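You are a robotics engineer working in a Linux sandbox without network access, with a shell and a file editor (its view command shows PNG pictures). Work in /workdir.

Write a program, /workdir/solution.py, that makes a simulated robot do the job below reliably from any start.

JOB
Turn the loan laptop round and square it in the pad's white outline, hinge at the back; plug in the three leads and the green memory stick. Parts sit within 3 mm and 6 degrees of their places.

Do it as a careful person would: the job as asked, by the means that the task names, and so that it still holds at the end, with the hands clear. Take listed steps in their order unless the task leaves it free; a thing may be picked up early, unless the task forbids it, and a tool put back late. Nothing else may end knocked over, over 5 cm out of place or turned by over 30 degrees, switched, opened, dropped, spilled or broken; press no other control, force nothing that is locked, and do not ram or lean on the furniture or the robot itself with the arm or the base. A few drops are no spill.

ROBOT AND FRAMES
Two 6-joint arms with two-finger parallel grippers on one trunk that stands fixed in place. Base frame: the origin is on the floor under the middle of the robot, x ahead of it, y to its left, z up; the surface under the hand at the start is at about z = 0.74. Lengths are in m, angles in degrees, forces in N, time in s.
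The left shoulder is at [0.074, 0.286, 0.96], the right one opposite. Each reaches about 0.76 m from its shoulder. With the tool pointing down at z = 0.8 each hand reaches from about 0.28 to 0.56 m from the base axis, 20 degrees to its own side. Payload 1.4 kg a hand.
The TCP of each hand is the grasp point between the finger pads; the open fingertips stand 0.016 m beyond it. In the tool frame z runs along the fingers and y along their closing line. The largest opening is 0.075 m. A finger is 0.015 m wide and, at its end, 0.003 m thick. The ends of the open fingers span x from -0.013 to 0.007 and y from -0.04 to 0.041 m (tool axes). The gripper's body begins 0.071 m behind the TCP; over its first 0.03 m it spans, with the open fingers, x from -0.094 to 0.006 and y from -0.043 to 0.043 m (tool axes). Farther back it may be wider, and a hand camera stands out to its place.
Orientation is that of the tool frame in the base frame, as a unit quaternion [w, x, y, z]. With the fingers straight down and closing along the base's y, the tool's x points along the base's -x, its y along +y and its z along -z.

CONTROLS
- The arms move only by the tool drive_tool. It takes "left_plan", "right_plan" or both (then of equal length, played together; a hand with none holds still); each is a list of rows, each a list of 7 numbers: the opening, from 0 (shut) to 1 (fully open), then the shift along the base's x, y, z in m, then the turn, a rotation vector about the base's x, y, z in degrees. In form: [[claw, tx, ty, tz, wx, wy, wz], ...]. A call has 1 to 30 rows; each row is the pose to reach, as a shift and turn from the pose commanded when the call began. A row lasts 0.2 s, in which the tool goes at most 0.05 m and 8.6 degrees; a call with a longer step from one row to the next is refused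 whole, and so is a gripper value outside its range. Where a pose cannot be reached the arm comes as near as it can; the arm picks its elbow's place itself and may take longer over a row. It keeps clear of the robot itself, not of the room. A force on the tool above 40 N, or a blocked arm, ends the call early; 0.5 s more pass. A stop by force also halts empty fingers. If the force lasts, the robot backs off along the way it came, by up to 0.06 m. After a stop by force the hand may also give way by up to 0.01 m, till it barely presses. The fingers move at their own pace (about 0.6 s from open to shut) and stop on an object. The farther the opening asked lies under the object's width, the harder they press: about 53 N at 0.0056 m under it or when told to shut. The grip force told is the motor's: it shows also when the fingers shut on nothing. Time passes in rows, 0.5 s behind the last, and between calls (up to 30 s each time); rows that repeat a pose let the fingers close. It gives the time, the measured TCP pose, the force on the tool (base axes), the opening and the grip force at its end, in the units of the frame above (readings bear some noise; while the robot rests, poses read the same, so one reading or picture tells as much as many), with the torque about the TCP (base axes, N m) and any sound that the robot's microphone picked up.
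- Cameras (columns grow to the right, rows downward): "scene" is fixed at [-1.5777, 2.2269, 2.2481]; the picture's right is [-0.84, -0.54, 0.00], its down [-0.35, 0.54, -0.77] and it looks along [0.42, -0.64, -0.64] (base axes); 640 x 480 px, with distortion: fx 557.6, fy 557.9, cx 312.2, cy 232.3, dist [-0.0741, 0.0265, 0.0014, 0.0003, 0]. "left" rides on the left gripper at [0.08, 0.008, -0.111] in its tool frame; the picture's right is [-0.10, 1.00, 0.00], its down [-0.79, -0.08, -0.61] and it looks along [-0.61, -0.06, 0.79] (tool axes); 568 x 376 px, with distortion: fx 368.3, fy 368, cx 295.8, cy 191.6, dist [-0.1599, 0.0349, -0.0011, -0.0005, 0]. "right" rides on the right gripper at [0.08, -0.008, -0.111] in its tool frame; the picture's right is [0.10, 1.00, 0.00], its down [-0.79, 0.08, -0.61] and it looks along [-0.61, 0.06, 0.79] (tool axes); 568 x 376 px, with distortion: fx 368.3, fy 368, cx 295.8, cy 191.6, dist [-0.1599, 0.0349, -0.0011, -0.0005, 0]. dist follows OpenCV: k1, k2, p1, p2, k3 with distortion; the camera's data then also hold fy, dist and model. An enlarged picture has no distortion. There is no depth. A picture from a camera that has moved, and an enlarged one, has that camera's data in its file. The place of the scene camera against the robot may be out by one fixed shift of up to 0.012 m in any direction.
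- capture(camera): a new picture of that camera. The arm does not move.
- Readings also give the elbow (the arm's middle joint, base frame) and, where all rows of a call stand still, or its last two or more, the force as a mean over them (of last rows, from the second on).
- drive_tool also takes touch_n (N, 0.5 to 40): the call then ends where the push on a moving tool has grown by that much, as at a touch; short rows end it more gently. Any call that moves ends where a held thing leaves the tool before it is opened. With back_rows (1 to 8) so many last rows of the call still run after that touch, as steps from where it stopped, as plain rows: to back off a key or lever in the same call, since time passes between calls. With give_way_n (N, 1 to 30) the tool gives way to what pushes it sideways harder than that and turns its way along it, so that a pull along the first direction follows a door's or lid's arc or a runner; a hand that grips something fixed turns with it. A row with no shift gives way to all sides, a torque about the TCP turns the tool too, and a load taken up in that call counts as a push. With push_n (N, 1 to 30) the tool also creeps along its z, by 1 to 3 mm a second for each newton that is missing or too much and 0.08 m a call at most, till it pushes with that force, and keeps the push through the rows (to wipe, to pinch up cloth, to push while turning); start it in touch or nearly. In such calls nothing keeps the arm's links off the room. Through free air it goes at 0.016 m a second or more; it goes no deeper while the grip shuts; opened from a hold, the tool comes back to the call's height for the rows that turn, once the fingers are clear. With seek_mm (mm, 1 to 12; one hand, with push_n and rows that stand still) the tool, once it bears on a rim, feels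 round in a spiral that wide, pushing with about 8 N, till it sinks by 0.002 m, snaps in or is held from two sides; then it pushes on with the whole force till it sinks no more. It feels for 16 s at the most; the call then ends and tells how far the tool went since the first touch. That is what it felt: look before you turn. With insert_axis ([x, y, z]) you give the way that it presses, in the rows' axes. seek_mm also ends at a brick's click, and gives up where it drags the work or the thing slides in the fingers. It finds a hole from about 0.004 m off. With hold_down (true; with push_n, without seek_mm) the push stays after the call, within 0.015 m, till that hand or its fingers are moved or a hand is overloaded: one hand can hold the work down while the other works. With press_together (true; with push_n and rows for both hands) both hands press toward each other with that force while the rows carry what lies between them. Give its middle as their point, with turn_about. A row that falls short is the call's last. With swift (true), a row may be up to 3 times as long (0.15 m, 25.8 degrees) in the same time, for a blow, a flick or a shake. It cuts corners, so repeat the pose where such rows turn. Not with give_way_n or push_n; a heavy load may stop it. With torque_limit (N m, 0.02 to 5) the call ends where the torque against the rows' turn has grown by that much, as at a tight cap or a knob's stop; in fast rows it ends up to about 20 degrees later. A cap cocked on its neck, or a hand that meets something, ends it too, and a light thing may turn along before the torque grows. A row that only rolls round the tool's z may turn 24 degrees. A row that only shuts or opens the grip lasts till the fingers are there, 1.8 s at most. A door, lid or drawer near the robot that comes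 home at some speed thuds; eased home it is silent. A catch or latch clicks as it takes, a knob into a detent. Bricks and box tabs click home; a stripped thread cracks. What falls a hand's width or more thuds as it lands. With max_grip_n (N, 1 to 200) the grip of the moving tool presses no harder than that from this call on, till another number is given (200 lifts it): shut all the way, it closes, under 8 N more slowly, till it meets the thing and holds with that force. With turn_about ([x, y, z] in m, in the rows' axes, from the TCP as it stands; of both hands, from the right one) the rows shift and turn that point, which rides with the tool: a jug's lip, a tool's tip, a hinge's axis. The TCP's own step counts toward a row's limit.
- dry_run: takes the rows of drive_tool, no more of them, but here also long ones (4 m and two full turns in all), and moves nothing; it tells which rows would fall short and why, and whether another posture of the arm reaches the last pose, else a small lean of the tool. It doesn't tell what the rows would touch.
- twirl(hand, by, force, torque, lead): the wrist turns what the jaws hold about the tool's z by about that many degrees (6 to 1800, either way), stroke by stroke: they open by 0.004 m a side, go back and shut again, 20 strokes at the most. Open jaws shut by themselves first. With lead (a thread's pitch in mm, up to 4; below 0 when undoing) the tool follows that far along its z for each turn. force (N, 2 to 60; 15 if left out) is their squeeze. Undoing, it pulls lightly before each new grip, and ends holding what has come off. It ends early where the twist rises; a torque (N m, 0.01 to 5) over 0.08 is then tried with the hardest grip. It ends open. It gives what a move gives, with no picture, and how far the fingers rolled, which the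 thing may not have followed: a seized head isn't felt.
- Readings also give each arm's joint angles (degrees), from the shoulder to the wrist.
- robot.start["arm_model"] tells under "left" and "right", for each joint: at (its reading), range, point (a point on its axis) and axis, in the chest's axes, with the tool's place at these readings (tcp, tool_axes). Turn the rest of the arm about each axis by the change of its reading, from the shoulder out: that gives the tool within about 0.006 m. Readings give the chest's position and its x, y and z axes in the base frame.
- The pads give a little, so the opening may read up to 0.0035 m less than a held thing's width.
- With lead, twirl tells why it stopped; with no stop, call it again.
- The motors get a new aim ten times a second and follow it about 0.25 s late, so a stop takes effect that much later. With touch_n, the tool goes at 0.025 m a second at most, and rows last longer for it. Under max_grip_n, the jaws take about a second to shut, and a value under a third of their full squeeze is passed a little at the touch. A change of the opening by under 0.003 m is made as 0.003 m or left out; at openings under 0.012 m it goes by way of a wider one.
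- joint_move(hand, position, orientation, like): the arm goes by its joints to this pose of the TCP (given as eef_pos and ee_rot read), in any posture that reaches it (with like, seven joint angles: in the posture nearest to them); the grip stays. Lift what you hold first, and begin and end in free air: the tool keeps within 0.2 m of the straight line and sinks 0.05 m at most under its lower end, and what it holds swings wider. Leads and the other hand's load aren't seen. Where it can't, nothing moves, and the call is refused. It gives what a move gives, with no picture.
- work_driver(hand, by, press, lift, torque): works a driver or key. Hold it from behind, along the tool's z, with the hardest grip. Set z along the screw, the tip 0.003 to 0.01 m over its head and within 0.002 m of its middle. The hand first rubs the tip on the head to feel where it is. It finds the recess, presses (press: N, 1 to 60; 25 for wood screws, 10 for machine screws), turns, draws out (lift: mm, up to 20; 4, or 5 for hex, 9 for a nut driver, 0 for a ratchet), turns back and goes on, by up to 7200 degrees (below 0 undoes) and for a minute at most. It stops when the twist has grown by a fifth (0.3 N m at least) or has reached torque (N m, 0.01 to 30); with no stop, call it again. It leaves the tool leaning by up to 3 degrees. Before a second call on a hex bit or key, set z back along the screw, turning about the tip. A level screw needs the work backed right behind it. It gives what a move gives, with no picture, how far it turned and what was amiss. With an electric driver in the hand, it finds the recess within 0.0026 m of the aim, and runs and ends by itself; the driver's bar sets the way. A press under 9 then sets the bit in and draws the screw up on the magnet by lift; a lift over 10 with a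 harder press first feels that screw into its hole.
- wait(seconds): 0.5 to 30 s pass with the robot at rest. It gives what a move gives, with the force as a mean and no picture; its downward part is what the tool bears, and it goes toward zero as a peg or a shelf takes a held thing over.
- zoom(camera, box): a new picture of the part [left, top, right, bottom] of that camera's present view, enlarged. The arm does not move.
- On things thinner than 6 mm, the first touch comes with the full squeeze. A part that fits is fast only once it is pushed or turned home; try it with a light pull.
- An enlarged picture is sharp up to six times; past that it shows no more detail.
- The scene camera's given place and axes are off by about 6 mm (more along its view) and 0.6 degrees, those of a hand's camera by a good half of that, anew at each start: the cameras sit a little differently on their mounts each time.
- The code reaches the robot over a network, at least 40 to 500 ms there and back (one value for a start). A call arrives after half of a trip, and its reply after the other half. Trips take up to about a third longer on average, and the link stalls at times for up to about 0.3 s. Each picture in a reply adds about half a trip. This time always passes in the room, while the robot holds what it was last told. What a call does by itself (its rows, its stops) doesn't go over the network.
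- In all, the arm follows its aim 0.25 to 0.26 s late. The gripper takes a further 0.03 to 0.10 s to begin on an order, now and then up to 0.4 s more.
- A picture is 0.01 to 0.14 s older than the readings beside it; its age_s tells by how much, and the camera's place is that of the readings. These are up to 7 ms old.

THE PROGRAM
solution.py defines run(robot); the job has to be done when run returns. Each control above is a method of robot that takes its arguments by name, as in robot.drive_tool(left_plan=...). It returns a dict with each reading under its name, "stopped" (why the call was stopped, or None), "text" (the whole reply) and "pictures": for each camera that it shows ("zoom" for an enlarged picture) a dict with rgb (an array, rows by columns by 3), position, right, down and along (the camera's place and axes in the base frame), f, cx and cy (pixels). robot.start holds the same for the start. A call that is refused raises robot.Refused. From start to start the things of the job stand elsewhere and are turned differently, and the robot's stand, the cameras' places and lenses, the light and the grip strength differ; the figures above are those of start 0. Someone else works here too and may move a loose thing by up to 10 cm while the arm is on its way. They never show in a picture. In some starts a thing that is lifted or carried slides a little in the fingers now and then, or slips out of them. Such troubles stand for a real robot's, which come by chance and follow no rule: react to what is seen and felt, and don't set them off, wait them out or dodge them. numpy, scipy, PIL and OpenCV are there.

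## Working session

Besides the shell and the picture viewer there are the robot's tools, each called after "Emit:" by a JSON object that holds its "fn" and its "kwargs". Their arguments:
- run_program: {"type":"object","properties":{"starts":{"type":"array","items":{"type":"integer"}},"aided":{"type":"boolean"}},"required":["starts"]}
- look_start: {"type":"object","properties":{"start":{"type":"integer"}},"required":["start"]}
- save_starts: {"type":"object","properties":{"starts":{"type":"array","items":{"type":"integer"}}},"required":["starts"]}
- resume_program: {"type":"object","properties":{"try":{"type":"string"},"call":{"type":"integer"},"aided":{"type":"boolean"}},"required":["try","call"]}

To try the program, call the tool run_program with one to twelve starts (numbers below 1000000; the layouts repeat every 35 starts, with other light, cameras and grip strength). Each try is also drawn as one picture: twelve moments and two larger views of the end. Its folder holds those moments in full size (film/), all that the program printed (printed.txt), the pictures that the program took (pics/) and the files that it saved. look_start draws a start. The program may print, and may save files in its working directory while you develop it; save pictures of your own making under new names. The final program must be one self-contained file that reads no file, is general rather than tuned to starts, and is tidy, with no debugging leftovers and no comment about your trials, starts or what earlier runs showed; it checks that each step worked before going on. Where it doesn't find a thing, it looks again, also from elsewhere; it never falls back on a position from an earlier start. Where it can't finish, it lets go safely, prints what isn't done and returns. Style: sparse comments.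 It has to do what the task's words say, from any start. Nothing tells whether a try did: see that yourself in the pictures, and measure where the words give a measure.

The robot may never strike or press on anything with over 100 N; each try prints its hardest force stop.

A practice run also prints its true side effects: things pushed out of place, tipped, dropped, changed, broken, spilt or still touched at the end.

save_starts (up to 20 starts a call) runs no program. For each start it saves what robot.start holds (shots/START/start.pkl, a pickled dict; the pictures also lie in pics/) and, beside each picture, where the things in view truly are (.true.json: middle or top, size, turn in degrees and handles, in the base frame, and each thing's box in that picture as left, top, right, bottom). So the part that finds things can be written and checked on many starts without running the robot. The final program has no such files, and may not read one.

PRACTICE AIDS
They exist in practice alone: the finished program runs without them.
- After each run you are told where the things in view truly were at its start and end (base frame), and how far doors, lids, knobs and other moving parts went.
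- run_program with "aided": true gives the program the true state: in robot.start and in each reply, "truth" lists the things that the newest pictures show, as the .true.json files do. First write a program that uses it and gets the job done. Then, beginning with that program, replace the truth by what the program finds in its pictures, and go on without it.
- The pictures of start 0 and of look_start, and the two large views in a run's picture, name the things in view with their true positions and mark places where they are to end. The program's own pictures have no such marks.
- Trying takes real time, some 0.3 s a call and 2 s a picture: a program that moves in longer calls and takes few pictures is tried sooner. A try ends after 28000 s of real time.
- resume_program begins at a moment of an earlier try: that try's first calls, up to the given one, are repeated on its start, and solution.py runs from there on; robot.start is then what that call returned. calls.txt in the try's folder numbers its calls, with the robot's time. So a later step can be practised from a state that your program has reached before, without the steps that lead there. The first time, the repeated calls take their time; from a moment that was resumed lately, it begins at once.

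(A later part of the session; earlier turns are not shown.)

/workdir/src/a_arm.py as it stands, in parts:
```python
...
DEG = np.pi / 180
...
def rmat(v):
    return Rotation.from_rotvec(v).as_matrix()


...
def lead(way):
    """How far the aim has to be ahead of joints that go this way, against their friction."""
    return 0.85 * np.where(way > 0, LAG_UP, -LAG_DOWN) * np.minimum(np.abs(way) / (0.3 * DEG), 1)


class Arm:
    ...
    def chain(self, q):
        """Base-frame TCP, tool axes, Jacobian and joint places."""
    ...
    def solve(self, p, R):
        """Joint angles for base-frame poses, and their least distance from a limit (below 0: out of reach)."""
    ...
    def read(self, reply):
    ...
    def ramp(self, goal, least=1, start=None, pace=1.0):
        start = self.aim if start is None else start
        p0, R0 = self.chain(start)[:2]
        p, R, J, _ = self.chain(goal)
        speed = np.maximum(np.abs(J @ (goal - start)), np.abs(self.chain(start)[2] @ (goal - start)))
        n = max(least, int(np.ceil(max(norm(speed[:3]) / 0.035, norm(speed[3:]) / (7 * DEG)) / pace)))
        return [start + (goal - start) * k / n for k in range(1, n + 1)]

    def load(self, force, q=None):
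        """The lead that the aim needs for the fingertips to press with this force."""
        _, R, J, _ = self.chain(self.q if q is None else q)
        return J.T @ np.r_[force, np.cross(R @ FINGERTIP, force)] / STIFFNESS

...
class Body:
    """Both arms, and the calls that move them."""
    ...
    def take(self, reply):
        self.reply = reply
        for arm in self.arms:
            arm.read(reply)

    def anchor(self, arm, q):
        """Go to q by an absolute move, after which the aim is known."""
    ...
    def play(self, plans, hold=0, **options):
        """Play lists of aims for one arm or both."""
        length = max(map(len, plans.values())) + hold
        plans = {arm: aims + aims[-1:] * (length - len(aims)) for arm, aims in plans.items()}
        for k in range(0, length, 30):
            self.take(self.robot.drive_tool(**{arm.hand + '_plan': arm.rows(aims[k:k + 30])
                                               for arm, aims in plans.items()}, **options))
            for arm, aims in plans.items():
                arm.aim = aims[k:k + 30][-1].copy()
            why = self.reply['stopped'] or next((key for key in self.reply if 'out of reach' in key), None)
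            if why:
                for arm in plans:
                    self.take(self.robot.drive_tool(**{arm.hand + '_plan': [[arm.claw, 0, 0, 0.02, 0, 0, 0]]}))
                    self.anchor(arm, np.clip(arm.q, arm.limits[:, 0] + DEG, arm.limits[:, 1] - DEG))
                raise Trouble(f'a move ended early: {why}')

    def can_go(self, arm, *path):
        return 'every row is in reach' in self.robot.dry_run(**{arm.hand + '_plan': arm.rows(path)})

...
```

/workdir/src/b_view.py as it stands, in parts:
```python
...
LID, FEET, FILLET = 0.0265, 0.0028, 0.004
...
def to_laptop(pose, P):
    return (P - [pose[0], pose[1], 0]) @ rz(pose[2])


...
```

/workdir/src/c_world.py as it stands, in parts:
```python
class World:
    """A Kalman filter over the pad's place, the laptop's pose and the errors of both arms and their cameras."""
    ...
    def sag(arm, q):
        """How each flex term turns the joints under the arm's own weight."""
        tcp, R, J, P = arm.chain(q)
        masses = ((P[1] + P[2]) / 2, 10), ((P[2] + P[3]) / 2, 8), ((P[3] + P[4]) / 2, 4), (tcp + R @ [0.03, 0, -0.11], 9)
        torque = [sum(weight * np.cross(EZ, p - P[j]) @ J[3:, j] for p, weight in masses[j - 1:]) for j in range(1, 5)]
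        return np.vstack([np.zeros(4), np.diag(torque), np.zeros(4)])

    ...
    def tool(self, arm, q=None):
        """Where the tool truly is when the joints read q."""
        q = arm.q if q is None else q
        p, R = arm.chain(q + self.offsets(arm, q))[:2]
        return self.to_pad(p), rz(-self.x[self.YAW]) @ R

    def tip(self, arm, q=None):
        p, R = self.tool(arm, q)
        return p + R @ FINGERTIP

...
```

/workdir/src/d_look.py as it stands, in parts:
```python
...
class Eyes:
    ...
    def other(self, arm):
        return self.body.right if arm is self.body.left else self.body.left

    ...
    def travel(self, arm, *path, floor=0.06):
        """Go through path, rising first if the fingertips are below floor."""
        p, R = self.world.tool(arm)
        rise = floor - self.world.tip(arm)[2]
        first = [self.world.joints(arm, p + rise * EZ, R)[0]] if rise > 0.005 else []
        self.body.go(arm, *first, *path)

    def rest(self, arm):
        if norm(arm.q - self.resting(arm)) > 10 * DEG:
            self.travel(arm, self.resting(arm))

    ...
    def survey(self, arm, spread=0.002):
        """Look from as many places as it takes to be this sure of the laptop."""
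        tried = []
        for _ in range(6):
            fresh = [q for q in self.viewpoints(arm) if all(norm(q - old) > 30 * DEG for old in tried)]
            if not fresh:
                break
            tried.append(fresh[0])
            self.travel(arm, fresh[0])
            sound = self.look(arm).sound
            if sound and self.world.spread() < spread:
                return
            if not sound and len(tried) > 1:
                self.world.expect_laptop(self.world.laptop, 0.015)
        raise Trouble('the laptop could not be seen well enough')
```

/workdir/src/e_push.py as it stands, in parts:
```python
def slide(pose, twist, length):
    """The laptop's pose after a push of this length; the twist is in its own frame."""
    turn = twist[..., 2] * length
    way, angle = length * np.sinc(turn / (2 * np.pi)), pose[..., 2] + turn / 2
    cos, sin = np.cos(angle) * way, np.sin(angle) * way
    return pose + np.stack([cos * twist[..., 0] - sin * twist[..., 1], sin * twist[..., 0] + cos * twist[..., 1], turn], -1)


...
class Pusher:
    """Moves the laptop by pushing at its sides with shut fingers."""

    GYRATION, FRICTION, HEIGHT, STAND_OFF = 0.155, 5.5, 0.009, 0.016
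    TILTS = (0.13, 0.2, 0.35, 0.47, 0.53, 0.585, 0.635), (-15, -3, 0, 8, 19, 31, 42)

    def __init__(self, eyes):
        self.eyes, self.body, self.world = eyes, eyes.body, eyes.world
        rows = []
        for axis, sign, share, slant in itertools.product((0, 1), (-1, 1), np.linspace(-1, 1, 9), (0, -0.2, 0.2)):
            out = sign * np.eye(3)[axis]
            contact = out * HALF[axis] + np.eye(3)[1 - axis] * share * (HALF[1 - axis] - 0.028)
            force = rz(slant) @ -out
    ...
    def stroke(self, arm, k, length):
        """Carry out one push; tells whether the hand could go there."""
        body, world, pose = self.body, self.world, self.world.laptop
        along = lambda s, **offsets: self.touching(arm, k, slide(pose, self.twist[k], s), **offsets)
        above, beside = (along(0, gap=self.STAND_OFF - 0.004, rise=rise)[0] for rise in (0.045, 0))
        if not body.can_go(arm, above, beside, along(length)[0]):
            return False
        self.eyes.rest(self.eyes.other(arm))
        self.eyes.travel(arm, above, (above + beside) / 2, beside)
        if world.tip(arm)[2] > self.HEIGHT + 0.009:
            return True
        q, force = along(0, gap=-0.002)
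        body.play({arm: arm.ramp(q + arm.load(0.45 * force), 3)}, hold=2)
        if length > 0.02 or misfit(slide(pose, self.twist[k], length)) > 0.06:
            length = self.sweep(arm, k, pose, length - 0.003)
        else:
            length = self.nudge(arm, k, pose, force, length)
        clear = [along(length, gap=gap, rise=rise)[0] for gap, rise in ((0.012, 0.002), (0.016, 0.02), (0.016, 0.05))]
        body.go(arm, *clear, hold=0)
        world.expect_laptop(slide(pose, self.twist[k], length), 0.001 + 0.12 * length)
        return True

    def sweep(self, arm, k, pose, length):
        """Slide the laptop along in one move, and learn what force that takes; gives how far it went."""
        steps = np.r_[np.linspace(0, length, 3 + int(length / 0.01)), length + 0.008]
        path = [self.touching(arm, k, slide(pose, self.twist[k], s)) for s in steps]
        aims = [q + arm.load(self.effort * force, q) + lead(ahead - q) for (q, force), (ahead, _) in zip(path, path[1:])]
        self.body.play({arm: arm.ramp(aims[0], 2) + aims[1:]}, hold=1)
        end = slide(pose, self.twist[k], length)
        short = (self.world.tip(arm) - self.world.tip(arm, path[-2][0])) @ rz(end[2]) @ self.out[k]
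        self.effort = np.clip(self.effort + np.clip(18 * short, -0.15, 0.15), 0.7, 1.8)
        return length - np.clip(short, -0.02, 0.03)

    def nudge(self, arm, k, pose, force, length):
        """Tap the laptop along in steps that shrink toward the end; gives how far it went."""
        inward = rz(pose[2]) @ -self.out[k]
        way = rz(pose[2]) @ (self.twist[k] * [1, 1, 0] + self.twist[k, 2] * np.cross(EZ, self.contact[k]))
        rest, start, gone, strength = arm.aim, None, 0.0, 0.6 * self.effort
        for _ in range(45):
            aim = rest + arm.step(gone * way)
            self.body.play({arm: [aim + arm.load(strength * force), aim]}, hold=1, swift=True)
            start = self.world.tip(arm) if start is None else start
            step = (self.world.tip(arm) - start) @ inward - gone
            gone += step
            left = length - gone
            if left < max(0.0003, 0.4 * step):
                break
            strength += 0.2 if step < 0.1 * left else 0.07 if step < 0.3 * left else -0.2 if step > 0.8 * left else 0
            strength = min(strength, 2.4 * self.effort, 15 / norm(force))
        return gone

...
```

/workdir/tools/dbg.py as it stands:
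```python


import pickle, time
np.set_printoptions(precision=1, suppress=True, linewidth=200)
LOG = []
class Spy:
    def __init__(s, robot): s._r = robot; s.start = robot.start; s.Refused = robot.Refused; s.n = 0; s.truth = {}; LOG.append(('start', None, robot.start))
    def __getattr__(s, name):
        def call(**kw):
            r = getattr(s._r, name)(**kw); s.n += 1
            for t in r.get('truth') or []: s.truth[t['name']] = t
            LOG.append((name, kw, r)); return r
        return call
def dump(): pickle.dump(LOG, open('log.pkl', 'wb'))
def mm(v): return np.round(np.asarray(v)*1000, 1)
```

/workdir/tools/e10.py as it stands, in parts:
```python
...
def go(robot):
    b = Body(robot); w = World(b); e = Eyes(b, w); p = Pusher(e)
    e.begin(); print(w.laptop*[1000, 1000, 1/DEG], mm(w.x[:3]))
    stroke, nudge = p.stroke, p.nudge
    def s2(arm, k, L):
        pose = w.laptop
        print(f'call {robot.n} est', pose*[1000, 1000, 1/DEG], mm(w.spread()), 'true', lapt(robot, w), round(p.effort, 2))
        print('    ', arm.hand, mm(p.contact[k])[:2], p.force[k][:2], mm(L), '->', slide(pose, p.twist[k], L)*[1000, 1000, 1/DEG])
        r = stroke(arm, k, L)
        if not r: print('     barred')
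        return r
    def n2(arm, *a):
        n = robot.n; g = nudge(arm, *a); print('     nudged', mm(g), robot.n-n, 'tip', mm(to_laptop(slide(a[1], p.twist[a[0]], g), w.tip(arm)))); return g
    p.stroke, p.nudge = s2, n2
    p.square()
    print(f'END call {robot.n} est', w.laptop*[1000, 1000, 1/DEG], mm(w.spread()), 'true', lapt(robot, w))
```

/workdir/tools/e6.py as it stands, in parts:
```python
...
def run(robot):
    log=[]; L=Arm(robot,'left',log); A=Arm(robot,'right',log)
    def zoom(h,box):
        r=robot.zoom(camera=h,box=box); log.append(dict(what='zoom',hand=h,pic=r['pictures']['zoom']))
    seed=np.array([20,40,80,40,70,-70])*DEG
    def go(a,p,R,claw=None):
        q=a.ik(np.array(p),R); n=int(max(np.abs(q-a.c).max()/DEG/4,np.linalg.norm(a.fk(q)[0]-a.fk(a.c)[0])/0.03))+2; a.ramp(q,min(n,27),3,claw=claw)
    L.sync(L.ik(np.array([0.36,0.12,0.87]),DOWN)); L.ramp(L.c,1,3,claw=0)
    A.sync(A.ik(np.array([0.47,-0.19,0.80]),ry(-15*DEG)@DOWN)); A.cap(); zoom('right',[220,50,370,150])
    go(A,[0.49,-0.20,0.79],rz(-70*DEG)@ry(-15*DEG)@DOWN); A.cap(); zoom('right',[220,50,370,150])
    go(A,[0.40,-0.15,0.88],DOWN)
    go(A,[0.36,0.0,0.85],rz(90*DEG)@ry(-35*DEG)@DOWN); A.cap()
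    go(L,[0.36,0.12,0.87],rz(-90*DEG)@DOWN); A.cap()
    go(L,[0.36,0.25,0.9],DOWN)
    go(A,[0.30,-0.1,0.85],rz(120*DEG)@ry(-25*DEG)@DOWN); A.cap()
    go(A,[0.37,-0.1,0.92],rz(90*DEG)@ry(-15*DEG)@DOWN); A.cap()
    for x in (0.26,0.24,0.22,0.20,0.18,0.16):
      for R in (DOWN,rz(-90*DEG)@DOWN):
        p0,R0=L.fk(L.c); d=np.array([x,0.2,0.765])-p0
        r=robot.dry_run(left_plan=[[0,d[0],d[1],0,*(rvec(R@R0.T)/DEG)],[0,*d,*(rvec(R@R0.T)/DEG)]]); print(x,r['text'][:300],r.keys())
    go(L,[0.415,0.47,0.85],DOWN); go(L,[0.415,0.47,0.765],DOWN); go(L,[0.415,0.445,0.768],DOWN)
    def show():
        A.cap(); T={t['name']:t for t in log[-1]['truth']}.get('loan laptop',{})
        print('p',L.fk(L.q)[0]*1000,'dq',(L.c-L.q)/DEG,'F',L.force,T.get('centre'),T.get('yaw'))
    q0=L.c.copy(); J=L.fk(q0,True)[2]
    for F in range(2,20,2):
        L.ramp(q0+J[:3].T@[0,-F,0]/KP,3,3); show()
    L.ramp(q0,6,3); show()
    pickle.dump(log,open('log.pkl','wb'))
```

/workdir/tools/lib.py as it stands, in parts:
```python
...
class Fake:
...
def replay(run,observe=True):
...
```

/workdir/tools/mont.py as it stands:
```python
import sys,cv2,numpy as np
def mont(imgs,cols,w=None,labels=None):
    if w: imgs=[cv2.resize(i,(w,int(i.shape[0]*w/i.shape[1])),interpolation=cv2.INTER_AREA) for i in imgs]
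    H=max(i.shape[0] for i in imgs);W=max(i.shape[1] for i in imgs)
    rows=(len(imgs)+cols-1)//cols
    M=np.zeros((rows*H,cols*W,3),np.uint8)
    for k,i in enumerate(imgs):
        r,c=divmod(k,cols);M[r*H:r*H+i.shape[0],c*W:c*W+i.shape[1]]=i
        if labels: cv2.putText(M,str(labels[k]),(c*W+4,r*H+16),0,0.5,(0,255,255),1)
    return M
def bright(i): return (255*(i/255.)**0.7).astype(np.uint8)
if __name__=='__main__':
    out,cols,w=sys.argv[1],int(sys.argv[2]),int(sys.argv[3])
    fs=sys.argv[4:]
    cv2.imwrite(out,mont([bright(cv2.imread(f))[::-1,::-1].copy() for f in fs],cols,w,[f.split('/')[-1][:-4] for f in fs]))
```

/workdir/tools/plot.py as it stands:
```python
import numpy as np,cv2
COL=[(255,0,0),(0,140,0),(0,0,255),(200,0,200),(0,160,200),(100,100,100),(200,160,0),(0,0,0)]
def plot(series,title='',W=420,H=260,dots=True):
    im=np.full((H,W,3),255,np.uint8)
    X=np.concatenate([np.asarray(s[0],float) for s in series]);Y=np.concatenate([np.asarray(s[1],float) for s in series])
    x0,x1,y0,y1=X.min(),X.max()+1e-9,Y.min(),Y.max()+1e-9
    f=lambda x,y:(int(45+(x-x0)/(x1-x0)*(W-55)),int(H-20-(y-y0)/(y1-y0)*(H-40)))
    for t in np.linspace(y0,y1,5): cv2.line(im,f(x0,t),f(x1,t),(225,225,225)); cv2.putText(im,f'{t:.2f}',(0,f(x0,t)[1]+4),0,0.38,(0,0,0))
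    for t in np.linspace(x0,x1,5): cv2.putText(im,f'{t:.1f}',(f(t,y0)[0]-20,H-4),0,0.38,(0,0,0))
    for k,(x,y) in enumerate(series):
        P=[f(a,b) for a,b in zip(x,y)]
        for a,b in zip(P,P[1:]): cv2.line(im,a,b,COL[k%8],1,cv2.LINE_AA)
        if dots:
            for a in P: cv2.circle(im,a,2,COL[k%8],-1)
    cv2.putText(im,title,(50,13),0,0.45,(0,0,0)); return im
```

Emit:
{"fn": "run_program", "kwargs": {"starts": [18,12,26], "aided": true}}

```text
start 18: the program ran to its end; ended at 82 s after 41 calls; force stops 0; side effects: none; picture: runs/016_start18/film.png
truly, at the start (base frame, m): loan laptop middle [0.415, 0.28, 0.751], turned -95.0 degrees; black power plug middle [0.493, -0.189, 0.746], turned -2.0 degrees; yellow network plug middle [0.422, -0.13, 0.746], turned 0.0 degrees; white screen plug middle [0.349, -0.139, 0.745], turned 7.0 degrees; white screen lead middle [0.495, -0.3, 0.743]; yellow network lead middle [0.537, -0.251, 0.743]; loan laptop lid middle [0.414, 0.281, 0.764], turned to -0.0 degrees (shut 0.0, open 110.0); black power lead middle [0.586, -0.23, 0.743]
truly, at the end (base frame, m): loan laptop middle [0.37, 0.145, 0.751], turned -90.0 degrees; black power plug middle [0.493, -0.189, 0.746], turned -2.0 degrees; yellow network plug middle [0.422, -0.13, 0.746], turned 0.0 degrees; white screen plug middle [0.349, -0.139, 0.745], turned 7.0 degrees; loan laptop lid middle [0.369, 0.145, 0.764], turned to -0.0 degrees (shut 0.0, open 110.0); white screen lead middle [0.495, -0.3, 0.743]; yellow network lead middle [0.537, -0.251, 0.743]
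truly, parts that move: loan laptop lid turns from 0 (shut) to 110 (open) degrees: -0 at the start, -0 to -0 on the way, -0 at the end
[ 44.8 135.5  -5. ] [376.6 140.7 741.3]
call 8 est [ 44.8 135.5  -5. ] 1.0 true (array([ 45., 135.]), -5.0) 1.15
     left [  0. 161.] [ 0.  -5.5] 130.0 -> [33.4  6.  -5. ]
call 16 est [36.4 18.  -7. ] 0.7 true (array([36., 18.]), -7.0) 1.3
     left [110.   99.8] [-4.6  0. ] 52.0 -> [-0.2 19.7  1.8]
call 23 est [-2.6 19.9  2.7] 0.9 true (array([-3., 20.]), 3.0) 1.18
     left [ 61.5 161. ] [ 0.  -5.1] 23.6 -> [-2.2 -0.5 -0.3]
call 32 est [-2.1 -0.4 -0.1] 0.7 true (array([-2., -0.]), 0.0) 1.09
     left [-110.   -33.2] [5.4 1.1] 1.5 -> [-0.6 -0.1 -0.1]
     nudged 1.2 3 tip [-124.9  -32.2   12.6]
END call 41 est [-0.5 -0.3  0.2] 0.9 true (array([-0., -0.]), 0.0)

start 12: the program ran to its end; ended at 693 s after 296 calls; force stops 0; side effects: none; picture: runs/016_start12/film.png
truly, at the start (base frame, m): loan laptop middle [0.531, 0.08, 0.751], turned 74.0 degrees; black power plug middle [0.674, -0.258, 0.746], turned 0.0 degrees; yellow network plug middle [0.536, -0.249, 0.746], turned -2.0 degrees; white screen plug middle [0.489, -0.281, 0.745], turned 4.0 degrees; green memory stick middle [0.396, -0.25, 0.745], turned -16.0 degrees; loan laptop lid middle [0.532, 0.08, 0.764], turned to -0.0 degrees (shut 0.0, open 110.0)
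truly, at the end (base frame, m): loan laptop middle [0.52, 0.044, 0.751], turned -90.0 degrees; black power plug middle [0.674, -0.258, 0.746], turned 0.0 degrees; yellow network plug middle [0.536, -0.249, 0.746], turned -2.0 degrees; white screen plug middle [0.489, -0.281, 0.745], turned 4.0 degrees; green memory stick middle [0.396, -0.25, 0.745], turned -16.0 degrees; loan laptop lid middle [0.519, 0.044, 0.764], turned to -0.0 degrees (shut 0.0, open 110.0); white screen lead middle [0.642, -0.42, 0.743]
truly, parts that move: loan laptop lid turns from 0 (shut) to 110 (open) degrees: -0 at the start, -0 to -0 on the way, -0 at the end
 -133.] [-4.2  0. ] 130.0 -> [-15.6 -42.6  77.4]
call 141 est [-13.7  31.9 100.9] 0.9 true (array([-14.,  31.]), 101.0) 0.7
     left [ 110. -133.] [-4.2  0. ] 130.0 -> [-14.9 -42.4  77.2]
call 148 est [-13.2  30.7 100.4] 0.9 true (array([-13.,  30.]), 100.0) 0.7
     left [ 110. -133.] [-4.2  0. ] 130.0 -> [-15.1 -43.6  76.6]
call 155 est [-12.2  29.3  99.7] 0.8 true (array([-13.,  29.]), 100.0) 0.7
     left [ 110. -133.] [-4.2  0. ] 104.0 -> [-12.1 -30.4  80.7]
call 162 est [-10.8  24.7  97.7] 0.9 true (array([-11.,  24.]), 98.0) 0.7
     left [ 110. -133.] [-4.2  0. ] 104.0 -> [-12.7 -34.9  78.7]
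call 169 est [-9.1 15.7 94.4] 0.9 true (array([-9., 15.]), 94.0) 0.7
     right [-110.  133.] [3.8 0.8] 156.0 -> [ -9.5 100.2  63.3]
     barred
call 170 est [-9.1 15.7 94.4] 0.9 true (array([-9., 15.]), 94.0) 0.7
     left [-110.  133.] [3.8 0.8] 156.0 -> [ -9.5 100.2  63.3]
call 177 est [-0.7 85.4 68.6] 0.9 true (array([ 0., 85.]), 69.0) 0.85
     left [110.  -99.8] [-4.3 -0.9] 130.0 -> [-34.1   4.8  43.5]
call 184 est [-5.4 59.7 59.8] 1.0 true (array([-5., 60.]), 60.0) 0.7
     left [110.  -99.8] [-4.3 -0.9] 104.0 -> [-39.2  -1.6  39.7]
call 191 est [-14.   33.3  50.4] 0.9 true (array([-14.,  33.]), 50.0) 0.7
     left [ 82. 161.] [ 0.9 -4.4] 104.0 -> [ 45.5 -13.8  30. ]
call 198 est [26.1  1.  35.6] 0.9 true (array([26.,  1.]), 36.0) 0.7
     right [ -82. -161.] [-0.9  4.4] 104.0 -> [-19.4  61.7  15.2]
call 206 est [-1.8 46.3 20.5] 1.0 true (array([-2., 46.]), 21.0) 0.85
     left [ 82. 161.] [ 0.  -4.9] 94.2 -> [ 15.1 -25.2   6.1]
call 214 est [ 11.9 -12.2   6.1] 0.9 true (array([ 12., -12.]), 6.0) 1.0
     right [ -82. -161.] [-0.9  4.4] 17.2 -> [ 8.4 -0.1  2.7]
     nudged 18.3 18 tip [ -82.3 -162.2   13.5]
call 239 est [10.5  0.8  2.8] 0.9 true (array([10.,  1.]), 3.0) 1.0
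     left [110.   33.2] [-5.4 -1.1] 6.1 -> [ 4.6 -0.8  3. ]
     nudged 10.4 4 tip [123.2  34.8  -0.1]
call 251 est [ 0.8 -0.5  4.5] 1.0 true (array([1., 0.]), 5.0) 1.0
     right [ 110. -133.] [-4.2  0. ] 13.4 -> [-6.9 -0.9  2.1]
     nudged 16.5 4 tip [ 126.5 -129.6    3.1]
call 268 est [-8.  -0.4  1.5] 0.9 true (array([-8., -1.]), 2.0) 1.0
     left [-110.    66.5] [5.1 0. ] 8.0 -> [-1.2 -0.3  0.5]
     nudged 7.9 10 tip [-121.3   63.9   15.4]
call 285 est [-2.4 -0.9  0.3] 0.9 true (array([-2., -1.]), 0.0) 1.0
     left [-110.    66.5] [5.1 0. ] 3.0 -> [ 0.2 -0.9 -0.1]
     nudged 2.3 5 tip [-119.8   63.5   15.9]
END call 296 est [-0.4 -1.  -0.1] 0.9 true (array([ 0., -1.]), 0.0)

start 26: the program ran to its end; ended at 102 s after 58 calls; force stops 0; side effects: none; picture: runs/016_start26/film.png
truly, at the start (base frame, m): loan laptop middle [0.321, 0.319, 0.751], turned -38.0 degrees; black power plug middle [0.415, -0.174, 0.746], turned 5.0 degrees; yellow network plug middle [0.337, -0.189, 0.746], turned -5.0 degrees; white screen plug middle [0.282, -0.135, 0.745], turned -8.0 degrees; green memory stick middle [0.253, -0.204, 0.745], turned 6.0 degrees; loan laptop lid middle [0.32, 0.319, 0.764], turned to -0.0 degrees (shut 0.0, open 110.0); white screen lead middle [0.433, -0.29, 0.743]; yellow network lead middle [0.479, -0.27, 0.743]; black power lead middle [0.526, -0.218, 0.743]; loan desk leaflet middle [0.678, 0.288, 0.873], turned -91.0 degrees
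truly, at the end (base frame, m): loan laptop middle [0.319, 0.146, 0.751], turned -90.0 degrees; black power plug middle [0.415, -0.174, 0.746], turned 5.0 degrees; yellow network plug middle [0.337, -0.189, 0.746], turned -5.0 degrees; white screen plug middle [0.282, -0.135, 0.745], turned -8.0 degrees; green memory stick middle [0.253, -0.204, 0.745], turned 6.0 degrees; loan laptop lid middle [0.318, 0.146, 0.764], turned to -0.0 degrees (shut 0.0, open 110.0); white screen lead middle [0.433, -0.29, 0.743]; yellow network lead middle [0.479, -0.27, 0.743]; black power lead middle [0.526, -0.218, 0.743]; loan desk leaflet middle [0.678, 0.288, 0.873], turned -91.0 degrees
truly, parts that move: loan laptop lid turns from 0 (shut) to 110 (open) degrees: -0 at the start, -0 to -0 on the way, -0 at the end
[  1.1 174.5  51.5] [319.4 145.3 740.9]
call 8 est [  1.1 174.5  51.5] 1.6 true (array([  1., 174.]), 52.0) 1.15
     left [ 110. -133.] [-4.2  0. ] 104.0 -> [-43.3 134.6  32.5]
call 20 est [-34.6 136.6  33.8] 1.3 true (array([-34., 137.]), 34.0) 1.3
     left [ 82. 161.] [ 0.  -4.9] 156.0 -> [10.4 24.2  9.9]
call 27 est [ 4.8 29.4  7.6] 0.9 true (array([ 4., 29.]), 8.0) 1.35
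     left [ 82. 161.] [ 0.  -4.9] 33.7 -> [7.  3.2 2.4]
call 34 est [7.5 2.6 2.3] 0.8 true (array([7., 2.]), 2.0) 1.3
     left [ 110. -133.] [-4.2  0. ] 12.6 -> [ 0.2  2.4 -0. ]
     nudged 14.0 7 tip [ 117.9 -130.     3.3]
call 49 est [-0.6  3.3 -0.1] 0.8 true (array([-1.,  3.]), 0.0) 1.3
     left [-20.5 161. ] [ 0.  -5.5] 3.0 -> [-0.6  0.3  0. ]
     nudged 2.2 3 tip [-23.1 168.   10. ]
END call 58 est [-0.7  0.7 -0. ] 0.8 true (array([-1.,  1.]), 0.0)
```

```bash
cd /workdir && head -32 runs/016_start12/printed.txt; cat > tools/t1.py <<'E'
from lib import *
for run,a0,a1 in (('016_start12',8,50),):
  for i,name,kw,r,v,b,w in replay(run):
    if i>a1: break
    if i>a0 and name=='drive_tool':
        A=b.left if 'left_plan' in kw else b.right; rows=np.array(kw[A.hand+'_plan']); T={t['name']:t for t in r['truth']}
        R=w.tool(A)[1]
        print(i,A.hand,len(rows),(to_laptop(w.laptop,w.tip(A))*1000),'tilt',round(np.arccos(-R[2,2])/DEG),A.force,T.get('loan laptop',{}).get('centre'),r['clock'])
E
./py tools/t1.py
```

```text
[ 10.6  35.4 164.4] [515.5  44.7 741.4]
call 8 est [ 10.6  35.4 164.4] 1.0 true (array([11., 35.]), 164.0) 1.15
     right [-110.  133.] [4.2 0. ] 104.0 -> [-43.4  60.6 145.4]
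call 15 est [-35.1  60.8 146.2] 1.4 true (array([-34.,  58.]), 146.0) 1.25
     left [ 110. -133.] [-4.2  0. ] 156.0 -> [ 24.4  -5.3 117.7]
     barred
call 16 est [-35.1  60.8 146.2] 1.4 true (array([-34.,  58.]), 146.0) 1.25
     left [110.  -99.8] [-4.6  0. ] 156.0 -> [ 39.6 -19.1 120. ]
     barred
call 17 est [-35.1  60.8 146.2] 1.4 true (array([-34.,  58.]), 146.0) 1.25
     left [110.  -66.5] [-5.1  0. ] 130.0 -> [ 45.6 -13.1 128.8]
     barred
call 18 est [-35.1  60.8 146.2] 1.4 true (array([-34.,  58.]), 146.0) 1.25
     left [ 82. 161.] [ 0.9 -4.4] 130.0 -> [ 19.2 138.1 120.7]
     barred
call 19 est [-35.1  60.8 146.2] 1.4 true (array([-34.,  58.]), 146.0) 1.25
     left [ -82. -161.] [-0.9  4.4] 19.5 -> [-41.   47.7 142.4]
     barred
call 20 est [-35.1  60.8 146.2] 1.4 true (array([-34.,  58.]), 146.0) 1.25
     left [ -61.5 -161. ] [-0.9  4.6] 19.5 -> [-41.6  46.1 142.7]
     barred
call 21 est [-35.1  60.8 146.2] 1.4 true (array([-34.,  58.]), 146.0) 1.25
     right [ 82. 161.] [ 0.9 -4.4] 104.0 -> [  5.7 124.7 125.8]
call 28 est [ 10.7 121.4 126.7] 1.8 true (array([ 11., 120.]), 127.0) 1.1
     left [ -20.5 -161. ] [-1.   5.1] 58.5 -> [-29.9  81.3 119.6]
call 36 est [-33.3  75.1 119.3] 1.2 true (array([-33.,  74.]), 119.0) 0.95
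     left [ 110. -133.] [-4.2  0. ] 156.0 -> [-10.2 -10.8  90.8]
call 43 est [-32.   72.3 118.2] 1.8 true (array([-32.,  73.]), 118.0) 0.8
     left [ 110. -133.] [-4.2  0. ] 156.0 -> [-10.5 -14.   89.7]
call 50 est [-31.2  71.3 117.5] 1.6 true (array([-31.,  71.]), 118.0) 0.7
     left [ 110. -133.] [-4.2  0. ] 156.0 -> [-10.8 -15.3  89. ]
call 57 est [-30.   70.2 116.7] 1.7 true (array([-31.,  70.]), 117.0) 0.7
10 right 13 [-130.9  131.9    2.7] tilt 32 [-2.9 -1.   1.1] [0.531, 0.08, 0.751] 22.1
11 right 5 [-127.6  130.     2.2] tilt 34 [ 8.   1.6 -0.2] [0.531, 0.08, 0.751] 24.1
12 right 15 [-20.5 150.5  16.9] tilt 15 [ 6.5 -0.5  2.9] [0.489, 0.101, 0.751] 28.1
13 right 5 [-32.6 157.3  52.1] tilt 13 [ 0.6  0.3 -1.2] [0.486, 0.103, 0.751] 30.0
14 right 14 [255.6  46.  141.6] tilt 1 [2.9 3.7 0.1] [0.486, 0.103, 0.751] 33.9
23 right 14 [ 86.6 188.8   8.8] tilt 3 [-1.6 -0.3  1.3] [0.486, 0.103, 0.751] 41.2
24 right 5 [ 85.8 172.1  14.3] tilt 3 [-3.9 -4.1  1.1] [0.486, 0.103, 0.751] 43.1
25 right 15 [142.   49.7  16.7] tilt 17 [-5.2 -6.8  0.2] [0.53, 0.165, 0.751] 47.0
26 right 5 [143.6  61.1  57. ] tilt 17 [ 0.3 -0.1 -0.8] [0.531, 0.165, 0.751] 48.9
27 right 9 [ -2.3 164.9 142.5] tilt 1 [ 0.2  0.9 -0.2] [0.531, 0.165, 0.751] 51.7
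30 right 21 [-312.2  594.8  171.9] tilt 2 [ 2.2 -1.2  0. ] [0.531, 0.165, 0.751] 57.9
31 left 25 [ -21.8 -187.3   13.1] tilt 39 [0.5 0.4 1. ] [0.531, 0.165, 0.751] 63.8
32 left 5 [ -15.7 -171.8   -5.7] tilt 38 [6.6 2.2 0.3] [0.531, 0.165, 0.751] 65.7
33 left 10 [-50.6 -99.3  -3.1] tilt 32 [7.4 2.3 1.4] [0.487, 0.119, 0.751] 68.6
34 left 5 [ -60.3 -115.4   54.4] tilt 33 [ 3.9 -0.6 -1.2] [0.487, 0.119, 0.751] 70.6
35 left 12 [ 33.2 120.3 144.2] tilt 0 [ 3.  -1.9  0.9] [0.487, 0.119, 0.751] 74.1
38 left 13 [ 136.3 -131.     8. ] tilt 9 [-0.7  0.6  0. ] [0.487, 0.119, 0.751] 78.7
39 left 5 [ 108.5 -139.1   20.9] tilt 12 [-4.4  0.6  0.5] [0.487, 0.119, 0.751] 80.7
40 left 20 [ -71.2 -138.4   23.8] tilt 35 [ 1.1 -0.4  0.6] [0.488, 0.118, 0.751] 85.6
41 left 4 [ -55.2 -154.1   55.2] tilt 35 [ 0.4 -0.2 -0.8] [0.488, 0.118, 0.751] 87.3
42 left 11 [ 60.9  92.4 142.6] tilt 0 [ 3. -2.  1.] [0.488, 0.118, 0.751] 90.5
45 left 14 [ 138.7 -131.3    7.6] tilt 9 [-0.8  0.   0.8] [0.488, 0.118, 0.751] 95.6
46 left 5 [ 110.1 -136.9   20.1] tilt 12 [-5.2  1.2  0.8] [0.488, 0.118, 0.751] 97.5
47 left 20 [ -61.1 -142.5   21.2] tilt 34 [-4.5  1.3  1.6] [0.489, 0.116, 0.751] 102.4
48 left 4 [ -56.  -154.4   52.8] tilt 35 [ 0.4 -0.7 -0.8] [0.489, 0.116, 0.751] 104.1
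49 left 12 [ 58.8  96.6 141.8] tilt 0 [ 3.  -1.  -0.1] [0.489, 0.116, 0.751] 107.6
```

```bash
cd /workdir && cat > tools/t_lag.py <<'E'
from lib import *
from plot import *
D=[]
for run in ('016_start12','016_start18','016_start26','015_start0','013_start32'):
  log=pickle.load(open(f'/workdir/runs/{run}/log.pkl','rb')); b=Body(Fake(log[0][2])); w=World(b); cmd={}
  for name,kw,r in log[1:]:
    if name=='joint_move':
        A=b.left if kw['hand']=='left' else b.right; cmd[A]=np.array(kw['like'])[A.used]*DEG; b.take(r)
    if name=='drive_tool':
        q0={A:A.q.copy() for A in b.arms}; b.take(r)
        for A in b.arms:
            if A.hand+'_plan' not in kw: continue
            rows=np.array(kw[A.hand+'_plan']); p,R=A.chain(cmd[A])[:2]
            qs=np.array([cmd[A]]+[A.solve(p+x[1:4],rmat(x[4:]*DEG)@R)[0] for x in rows]); cmd[A]=qs[-1]
            if A.chain(A.q)[0][2]<0.775 and run[:3]!='013' or A.chain(A.q)[0][2]<0.765: continue
            for j in range(6):
                d=np.diff(qs[:,j]); d=d[np.abs(d)>0.02*DEG]
                if len(d)<2: continue
                sg=np.sign(d[-1]); k=len(d)-1
                while k>0 and np.sign(d[k-1])==sg: k-=1
                if abs(d[k:].sum())<4*DEG: continue
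                tq=w.sag(A,A.q).sum(1)[j]
                D.append((j,sg,tq,(qs[-1,j]-A.q[j])/DEG,A.side,hash(run)%5))
D=np.array(D)
for j in range(6):
    for sg in (1,-1):
        d=D[(D[:,0]==j)&(D[:,1]==sg)]; X=np.c_[np.ones(len(d)),d[:,2]]; c=np.linalg.lstsq(X,d[:,3],rcond=None)[0]
        print(j,sg,len(d),'mean %.2f sd %.2f fit %.2f %+.3f*t sd %.2f  t %.1f..%.1f'%(d[:,3].mean(),d[:,3].std(),*c,(d[:,3]-X@c).std(),d[:,2].min(),d[:,2].max()), [round(d[(d[:,5]==k)&(d[:,4]==1),3].mean(),2) for k in range(5) if ((d[:,5]==k)&(d[:,4]==1)).any()])
E
./py tools/t_lag.py
```

```text
0 1 77 mean 0.50 sd 0.69 fit 0.50 +0.000*t sd 0.69  t 0.0..0.0 [(0.51), (0.07), (0.2), (0.96)]
0 -1 52 mean -0.20 sd 0.37 fit -0.20 +0.000*t sd 0.37  t 0.0..0.0 [(-0.12), (-0.26), (-0.06), (-0.41)]
1 1 46 mean 1.75 sd 1.06 fit -0.24 +0.207*t sd 1.00  t 3.8..11.3 [(1.86), (1.24), (1.03), (1.35)]
1 -1 112 mean -1.29 sd 0.78 fit -0.53 -0.097*t sd 0.75  t 2.7..11.3 [(-1.48), (-1.07), (-1.27), (-1.14)]
2 1 74 mean 0.70 sd 0.72 fit 1.96 -0.332*t sd 0.71  t 2.8..4.6 [(0.65), (0.68), (0.53), (0.98)]
2 -1 62 mean -0.94 sd 1.46 fit 0.07 -0.262*t sd 1.45  t 2.8..4.8 [(-1.06), (-0.65), (-0.71), (-0.34)]
3 1 128 mean 0.59 sd 1.19 fit 0.86 +1.048*t sd 1.11  t -1.0..0.5 [(0.45), (0.71), (0.71), (0.51)]
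3 -1 65 mean -0.64 sd 1.24 fit -0.63 -0.738*t sd 1.20  t -0.6..0.5 [(-0.8), (-0.84), (0.02), (1.34)]
4 1 26 mean 0.09 sd 0.39 fit 0.05 -0.779*t sd 0.37  t -0.5..0.2 [(0.47), (0.34), (0.54)]
4 -1 13 mean -0.65 sd 0.38 fit -0.55 -0.367*t sd 0.36  t -0.3..0.6 [(-0.69), (-0.7), (-0.5)]
5 1 55 mean 0.88 sd 0.44 fit 0.88 +0.000*t sd 0.44  t 0.0..0.0 [(1.18), (0.54), (0.97), (0.54)]
5 -1 54 mean -0.24 sd 0.46 fit -0.24 +0.000*t sd 0.46  t 0.0..0.0 [(0.02), (-0.76), (-0.83), (-0.56)]
```

```bash
cd /workdir && sed -i 's/^            for j in range(6):$/            if len(rows)<3 or np.abs(rows[-1]-rows[-3]).max()>1e-9 or run[:3]=="013" and A.chain(A.q)[0][2]<0.79: continue\n            for j in range(6):/; s/<0.775 and run\[:3\]!=.013. or A.chain(A.q)\[0\]\[2\]<0.765: continue/<0.757: continue/' tools/t_lag.py && ./py tools/t_lag.py
```

```text
0 1 58 mean 0.14 sd 0.23 fit 0.14 +0.000*t sd 0.23  t 0.0..0.0 [(0.17), (0.27), (0.17)]
0 -1 63 mean -0.14 sd 0.28 fit -0.14 +0.000*t sd 0.28  t 0.0..0.0 [(-0.06), (-0.16), (-0.08)]
1 1 61 mean 1.14 sd 0.44 fit 1.00 +0.016*t sd 0.44  t 3.8..11.0 [(0.68), (1.09), (1.31)]
1 -1 63 mean -1.15 sd 0.76 fit -1.15 -0.001*t sd 0.76  t 2.7..10.9 [(-1.26), (-1.09), (-1.22)]
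2 1 100 mean 0.61 sd 0.75 fit -0.25 +0.228*t sd 0.75  t 2.1..4.5 [(0.83), (0.48), (0.54)]
2 -1 37 mean -1.02 sd 0.94 fit 2.87 -1.052*t sd 0.86  t 3.0..4.6 [(-0.8), (-0.55), (-1.41)]
3 1 64 mean 0.59 sd 0.94 fit 1.08 +1.174*t sd 0.88  t -1.0..0.4 [(0.52), (0.46), (0.56)]
3 -1 72 mean -0.59 sd 0.46 fit -0.66 -0.253*t sd 0.46  t -0.7..0.5 [(-0.56), (-0.38), (-0.65)]
4 1 12 mean 0.53 sd 0.18 fit 0.58 +0.459*t sd 0.15  t -0.5..0.2 [(0.6), (0.59), (0.6)]
4 -1 12 mean -0.72 sd 0.15 fit -0.63 -0.264*t sd 0.13  t -0.3..0.6 [(-0.7), (-0.75), (-0.69)]
5 1 73 mean 0.86 sd 0.43 fit 0.86 +0.000*t sd 0.43  t 0.0..0.0 [(0.81), (0.46), (1.02)]
5 -1 62 mean -0.28 sd 0.48 fit -0.28 +0.000*t sd 0.48  t 0.0..0.0 [(-0.7), (-0.5), (-0.1)]
```

```bash
cd /workdir && cat >> tools/t_lag.py <<'E'
d=D[(D[:,5]==hash('016_start12')%5)&(D[:,4]==1)]
np.set_printoptions(precision=2)
for j in range(6):
    print(j,' '.join('%s%.1f'%('u' if x[1]>0 else 'd',x[3]) for x in d[d[:,0]==j]))
E
./py tools/t_lag.py | tail -6
```

```text
0 u-0.1 d0.6 u0.1 u0.5 d0.1 u0.4 d0.2 u0.1 d-0.0 u0.1 d0.2 u0.3 d-0.2 u0.3 d0.4 u0.8 d-0.0 d-0.0 d-0.3 d-0.1 d-0.0 d-0.3 d-0.0 d-0.1 u-0.0 d0.2 d-0.2 d0.0 d-0.1 d-0.4 u-0.0 d-0.5 d0.1 u0.3 d0.1 u0.2 d0.0 u0.1 d-0.2 u0.2 u0.3 d-0.3 u0.2 d0.2 u0.1 u-0.2 d-0.4 u0.1 d-0.1 u0.1 u0.2 d-0.4 u0.1 d-0.2 u0.2 u0.1 d-0.7 u0.1 d-0.6 u0.0 u-0.3 d-0.5
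1 u1.1 d-1.0 u1.3 d-1.5 u1.1 d-1.6 u1.4 d-2.1 u1.8 d-1.5 u0.7 d-1.0 u0.5 d-2.0 u1.6 d-1.1 u1.1 d-1.2 u1.9 d-2.0 u1.4 d-1.6 u1.4 d-1.5 u1.1 d-1.6 u1.4 d-1.6 u1.6 d-0.8 u1.4 d-1.8 u0.9 d-1.5 u1.6 d-1.3 u1.1 d-2.1 u1.1 d-2.0 u1.0 d-0.7 u1.4 d-1.1 u1.7 d-0.3 u1.3 d-0.7 u1.0 d0.5 d-0.6 d-0.6 d-0.7 d-1.1 u1.3 u2.6 u1.2 u2.3 u1.0 d-0.9 u1.2 d-0.4 u0.9 d-1.4 u1.3 d-1.0 u0.5 d-1.3 d-1.3 u1.5
2 d-0.6 u0.8 u1.5 u0.2 u-0.4 d-0.8 u0.6 u-0.1 d-1.4 u0.5 u-0.8 d-0.5 u2.0 u-1.7 d-2.0 u0.8 d-0.1 u-0.2 u1.2 d-0.7 u1.5 u-0.2 u0.1 u-0.4 u0.9 u-1.3 u2.0 u-0.2 u1.4 u-0.6 u1.7 u0.0 u1.5 u-0.0 u1.2 u-0.4 u-0.5 u-0.3 u1.6 u0.4 u1.2 u-0.2 u1.1 u0.4 u2.3 u0.3 u2.0 u0.6 u0.8 d-1.6 u0.3 u-0.5 u-0.2 d-1.0 d-2.8 u1.1 u0.7 d-2.8 u0.8 u1.2 u-0.5 u0.9 d-1.5 d-2.5 u0.5 d-1.3 d-1.9 d-1.5 u0.7 u0.9 u0.4 u0.7 u0.3 u1.4 u1.8 u0.9 u0.8 u-0.2 d-1.0 d-1.1 u0.7
3 u0.5 d-1.0 d-1.4 u0.7 d-0.3 u0.7 d-0.7 u0.8 d-0.1 u-0.5 d-0.0 u-0.3 d-1.3 u0.5 d-1.3 u0.2 d-1.4 u0.7 d0.2 u0.1 d0.1 u-0.4 d-0.2 u-0.2 d-0.0 u-0.4 d-0.5 u-0.3 d-0.5 u-0.3 d-0.5 u1.4 d-0.5 u-0.2 d-0.4 u0.0 d-0.5 u-0.2 d-0.7 u-1.0 d-0.9 u-0.6 d-0.3 u1.9 d-0.6 u1.5 d-0.6 u1.3 d-0.2 u2.1 d-1.5 d-0.6 u2.3 d-1.2 u2.2 d-0.9 d-0.8 u2.0 d-0.7 u1.6 u1.0 d-0.7 d-0.5 u0.2 d-0.9 d-0.2 u0.8 d-0.8 u0.8 d-1.2 u0.3 d-0.9 d-0.9 u0.6 u0.7 d-0.3
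4 u0.5 d-0.6 d-0.8 u0.5 d-0.6 u0.8 d-0.7 u0.6 d-0.8
5 u0.5 d0.3 u0.5 u0.7 d-0.4 d-0.3 u1.0 d-0.5 u0.6 d-0.4 u0.8 d-0.3 u0.5 d-0.4 u1.0 d0.1 u0.7 d-0.5 u1.1 d-0.4 u0.7 d-0.1 u0.9 d-0.0 u1.0 d-0.4 u1.0 d0.1 u1.2 d0.2 u1.1 u0.9 d0.3 d0.1 u1.0 d-0.1 u1.3 d0.2 u1.1 d0.3 u1.3 d0.3 u1.4 u1.2 d0.7 u1.3 d0.6 u1.3 d0.5 u1.8 d0.6 u1.5 u1.8 d0.3 u1.8 d0.7 u1.8 u1.9 d0.9 u1.8 u0.4 d-1.0 u0.4 d-0.7 u0.7 u0.6 d-0.9 u0.7 d-0.7 u0.6 d-0.9 u0.2 d-0.8 d-1.3 u0.6 u0.3 d-1.0
```

```bash
cd /workdir && cat > tools/t1.py <<'E'
from lib import *
log=pickle.load(open(f'/workdir/runs/016_start12/log.pkl','rb'))
for i in (38,39,37): print(log[i][0],list(log[i][2].keys())); print(log[i][2]['text'][:1200])
print([ (i,l[0]) for i,l in enumerate(log) if l[0]=='joint_move'], [(i,l[2]['stopped']) for i,l in enumerate(log) if l[2].get('stopped')])
import collections
print(collections.Counter(k for l in log for k in l[2].keys()))
E
./py tools/t1.py; sed -n 36,42p runs/016_start12/calls.txt | cut -c1-400
```

```text
drive_tool ['stopped', 'text', 'clock', 'left_eef_pos', 'left_ee_rot', 'left_wrist_force', 'left_mean force', 'left_torque', 'left_finger_gap', 'left_gripper_force', 'left_joint angles', 'left_elbow', 'right_eef_pos', 'right_ee_rot', 'right_wrist_force', 'right_mean force', 'right_torque', 'right_finger_gap', 'right_gripper_force', 'right_joint angles', 'right_elbow', "left joints allow a turn about the tool's z of", 'chest position', 'chest axes', 'truth', 'pictures']
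clock: 78.7
left_eef_pos: [0.5414, 0.3016, 0.7731]
left_ee_rot: [0.098, 0.003, 0.995, 0.019]
left_wrist_force: [-0.7, 0.6, 0.0]
left_mean force: [-0.08, -0.2, 1.04]
left_torque: [0.04, 0.02, 0.02]
left_finger_gap: 0.0
left_gripper_force: 42.2
left_joint angles: [0.6, 57.0, 0.0, 66.9, 45.0, 92.3, 0.0]
left_elbow: [0.301, 0.297, 1.104]
right_eef_pos: [0.2419, -0.4421, 0.933]
right_ee_rot: [0.008, -0.001, 1.0, -0.005]
right_wrist_force: [2.3, -1.0, 1.2]
right_mean force: [1.63, -0.62, 0.65]
right_torque: [-0.01, 0.03, -0.03]
right_finger_gap: 0.0
right_gripper_force: 41.1
right_joint angles: [-32.1, -1.0, 0.0, 116.2, 63.7, 90.0, -32.2]
right_elbow: [0.073, -0.3079, 1.2239]
left joints allow a turn about the tool's z of: [120.0, -120.0]
chest position: [-0.0, 0.0001, 0.9601]
chest axes: [[1.0, 0.0, 0.0], [0.0, 1.0, 0.0], [0.0, 0.0, 1.0]]
drive_tool ['stopped', 'text', 'clock', 'left_eef_pos', 'left_ee_rot', 'left_wrist_force', 'left_mean force', 'left_torque', 'left_finger_gap', 'left_gripper_force', 'left_joint angles', 'left_elbow', 'right_eef_pos', 'right_ee_rot', 'right_wrist_force', 'right_mean force', 'right_torque', 'right_finger_gap', 'right_gripper_force', 'right_joint angles', 'right_elbow', "left joints allow a turn about the tool's z of", 'chest position', 'chest axes', 'truth', 'pictures']
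clock: 80.7
left_eef_pos: [0.561, 0.2809, 0.7868]
left_ee_rot: [0.126, 0.011, 0.992, 0.007]
left_wrist_force: [-4.4, 0.6, 0.5]
left_mean force: [-5.07, -0.07, 0.57]
left_torque: [0.05, -0.01, -0.06]
left_finger_gap: 0.0
left_gripper_force: 41.6
left_joint angles: [2.5, 57.4, 0.0, 62.9, 45.3, 91.3, 1.0]
left_elbow: [0.302, 0.289, 1.102]
right_eef_pos: [0.2419, -0.4421, 0.933]
right_ee_rot: [0.008, -0.001, 1.0, -0.005]
right_wrist_force: [1.9, -0.6, 1.0]
right_mean force: [2.2, -0.52, 0.7]
right_torque: [0.0, 0.02, -0.04]
right_finger_gap: 0.0
right_gripper_force: 41.9
right_joint angles: [-32.1, -1.0, 0.0, 116.2, 63.7, 90.0, -32.2]
right_elbow: [0.073, -0.3079, 1.2239]
left joints allow a turn about the tool's z of: [120.0, -120.0]
chest position: [-0.0, 0.0001, 0.9601]
chest axes: [[1.0, 0.0, 0.0], [0.0, 1.0, 0.0], [0.0, 0.0, 1.0]]
dry_run ['stopped', 'text', 'every row is in reach', 'truth', 'pictures']
every row is in reach
[(1, 'joint_move'), (2, 'joint_move')] []
Counter({'stopped': 297, 'text': 297, 'truth': 297, 'pictures': 297, 'clock': 219, 'left_eef_pos': 219, 'left_ee_rot': 219, 'left_wrist_force': 219, 'left_torque': 219, 'left_finger_gap': 219, 'left_gripper_force': 219, 'left_joint angles': 219, 'left_elbow': 219, 'right_eef_pos': 219, 'right_ee_rot': 219, 'right_wrist_force': 219, 'right_torque': 219, 'right_finger_gap': 219, 'right_gripper_force': 219, 'right_joint angles': 219, 'right_elbow': 219, 'chest position': 219, 'chest axes': 219, "left joints allow a turn about the tool's z of": 163, 'left_mean force': 113, 'right_mean force': 113, "right joints allow a turn about the tool's z of": 54, 'taken': 38, 'every row is in reach': 33, 'left hand would fall short': 6, 'arm_model': 1, 'right hand would fall short': 1})
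36 74.5 s capture
37 75.2 s dry_run
38 78.7 s drive_tool
39 80.7 s drive_tool
40 85.6 s drive_tool
41 87.3 s drive_tool
42 90.5 s drive_tool
```

```bash
cd /workdir && python3 - <<'E'
s=open('src/e_push.py').read()
s=s.replace('''        if not body.can_go(arm, above, beside, along(length)[0]):
            return False
        self.eyes.rest(self.eyes.other(arm))
''','''        self.eyes.rest(self.eyes.other(arm))
        if not body.can_go(arm, above, beside, along(length)[0]):
            return False
''')
s=s.replace("arm.ramp(q + arm.load(0.45 * force), 3)","arm.ramp(q + lead(q - arm.q) + arm.load(0.35 * force), 3)")
s=s.replace("0.155, 5.5, 0.009, 0.016","0.155, 5.5, 0.0065, 0.016")
s=s.replace("self.HEIGHT + 0.009:","LID - 0.006:")
s=s.replace("        self.effort = np.clip(self.effort + np.clip(18 * short, -0.15, 0.15), 0.7, 1.8)\n","        if self.world.tip(arm)[2] < LID - 0.008:\n            self.effort = np.clip(self.effort + np.clip(12 * short, -0.1, 0.1), 0.9, 1.8)\n")
s=s.replace("            strength += 0.2 if step < 0.1 * left else 0.07 if step < 0.3 * left else -0.2 if step > 0.8 * left else 0\n","            pace = 0.2 if left > 0.004 else 0.12\n            strength += pace if step < 0.1 * left else pace / 3 if step < 0.3 * left else -0.2 if step > 0.8 * left else 0\n")
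s=s.replace("(-15, -3, 0, 8, 19, 31, 42)","(-15, -3, 0, 11, 21, 32, 42)")
open('src/e_push.py','w').write(s)
s=open('src/d_look.py').read()
s=s.replace("            self.travel(arm, fresh[0])\n","            self.travel(arm, fresh[0])\n            self.body.anchor(arm, fresh[0])\n")
open('src/d_look.py','w').write(s)
s=open('tools/e10.py').read()
s=s.replace("    p.stroke, p.nudge = s2, n2","""    sweep = p.sweep
    def w2(arm, *a):
        t = mm(to_laptop(a[1], w.tip(arm))); g = sweep(arm, *a); print('     swept', mm(g), 'tip', t, mm(to_laptop(slide(a[1], p.twist[a[0]], g), w.tip(arm)))); return g
    p.stroke, p.nudge, p.sweep = s2, n2, w2""")
open('tools/e10.py','w').write(s)
E
./build tools/dbg.py tools/e10.py
```

```text
(no output)
```

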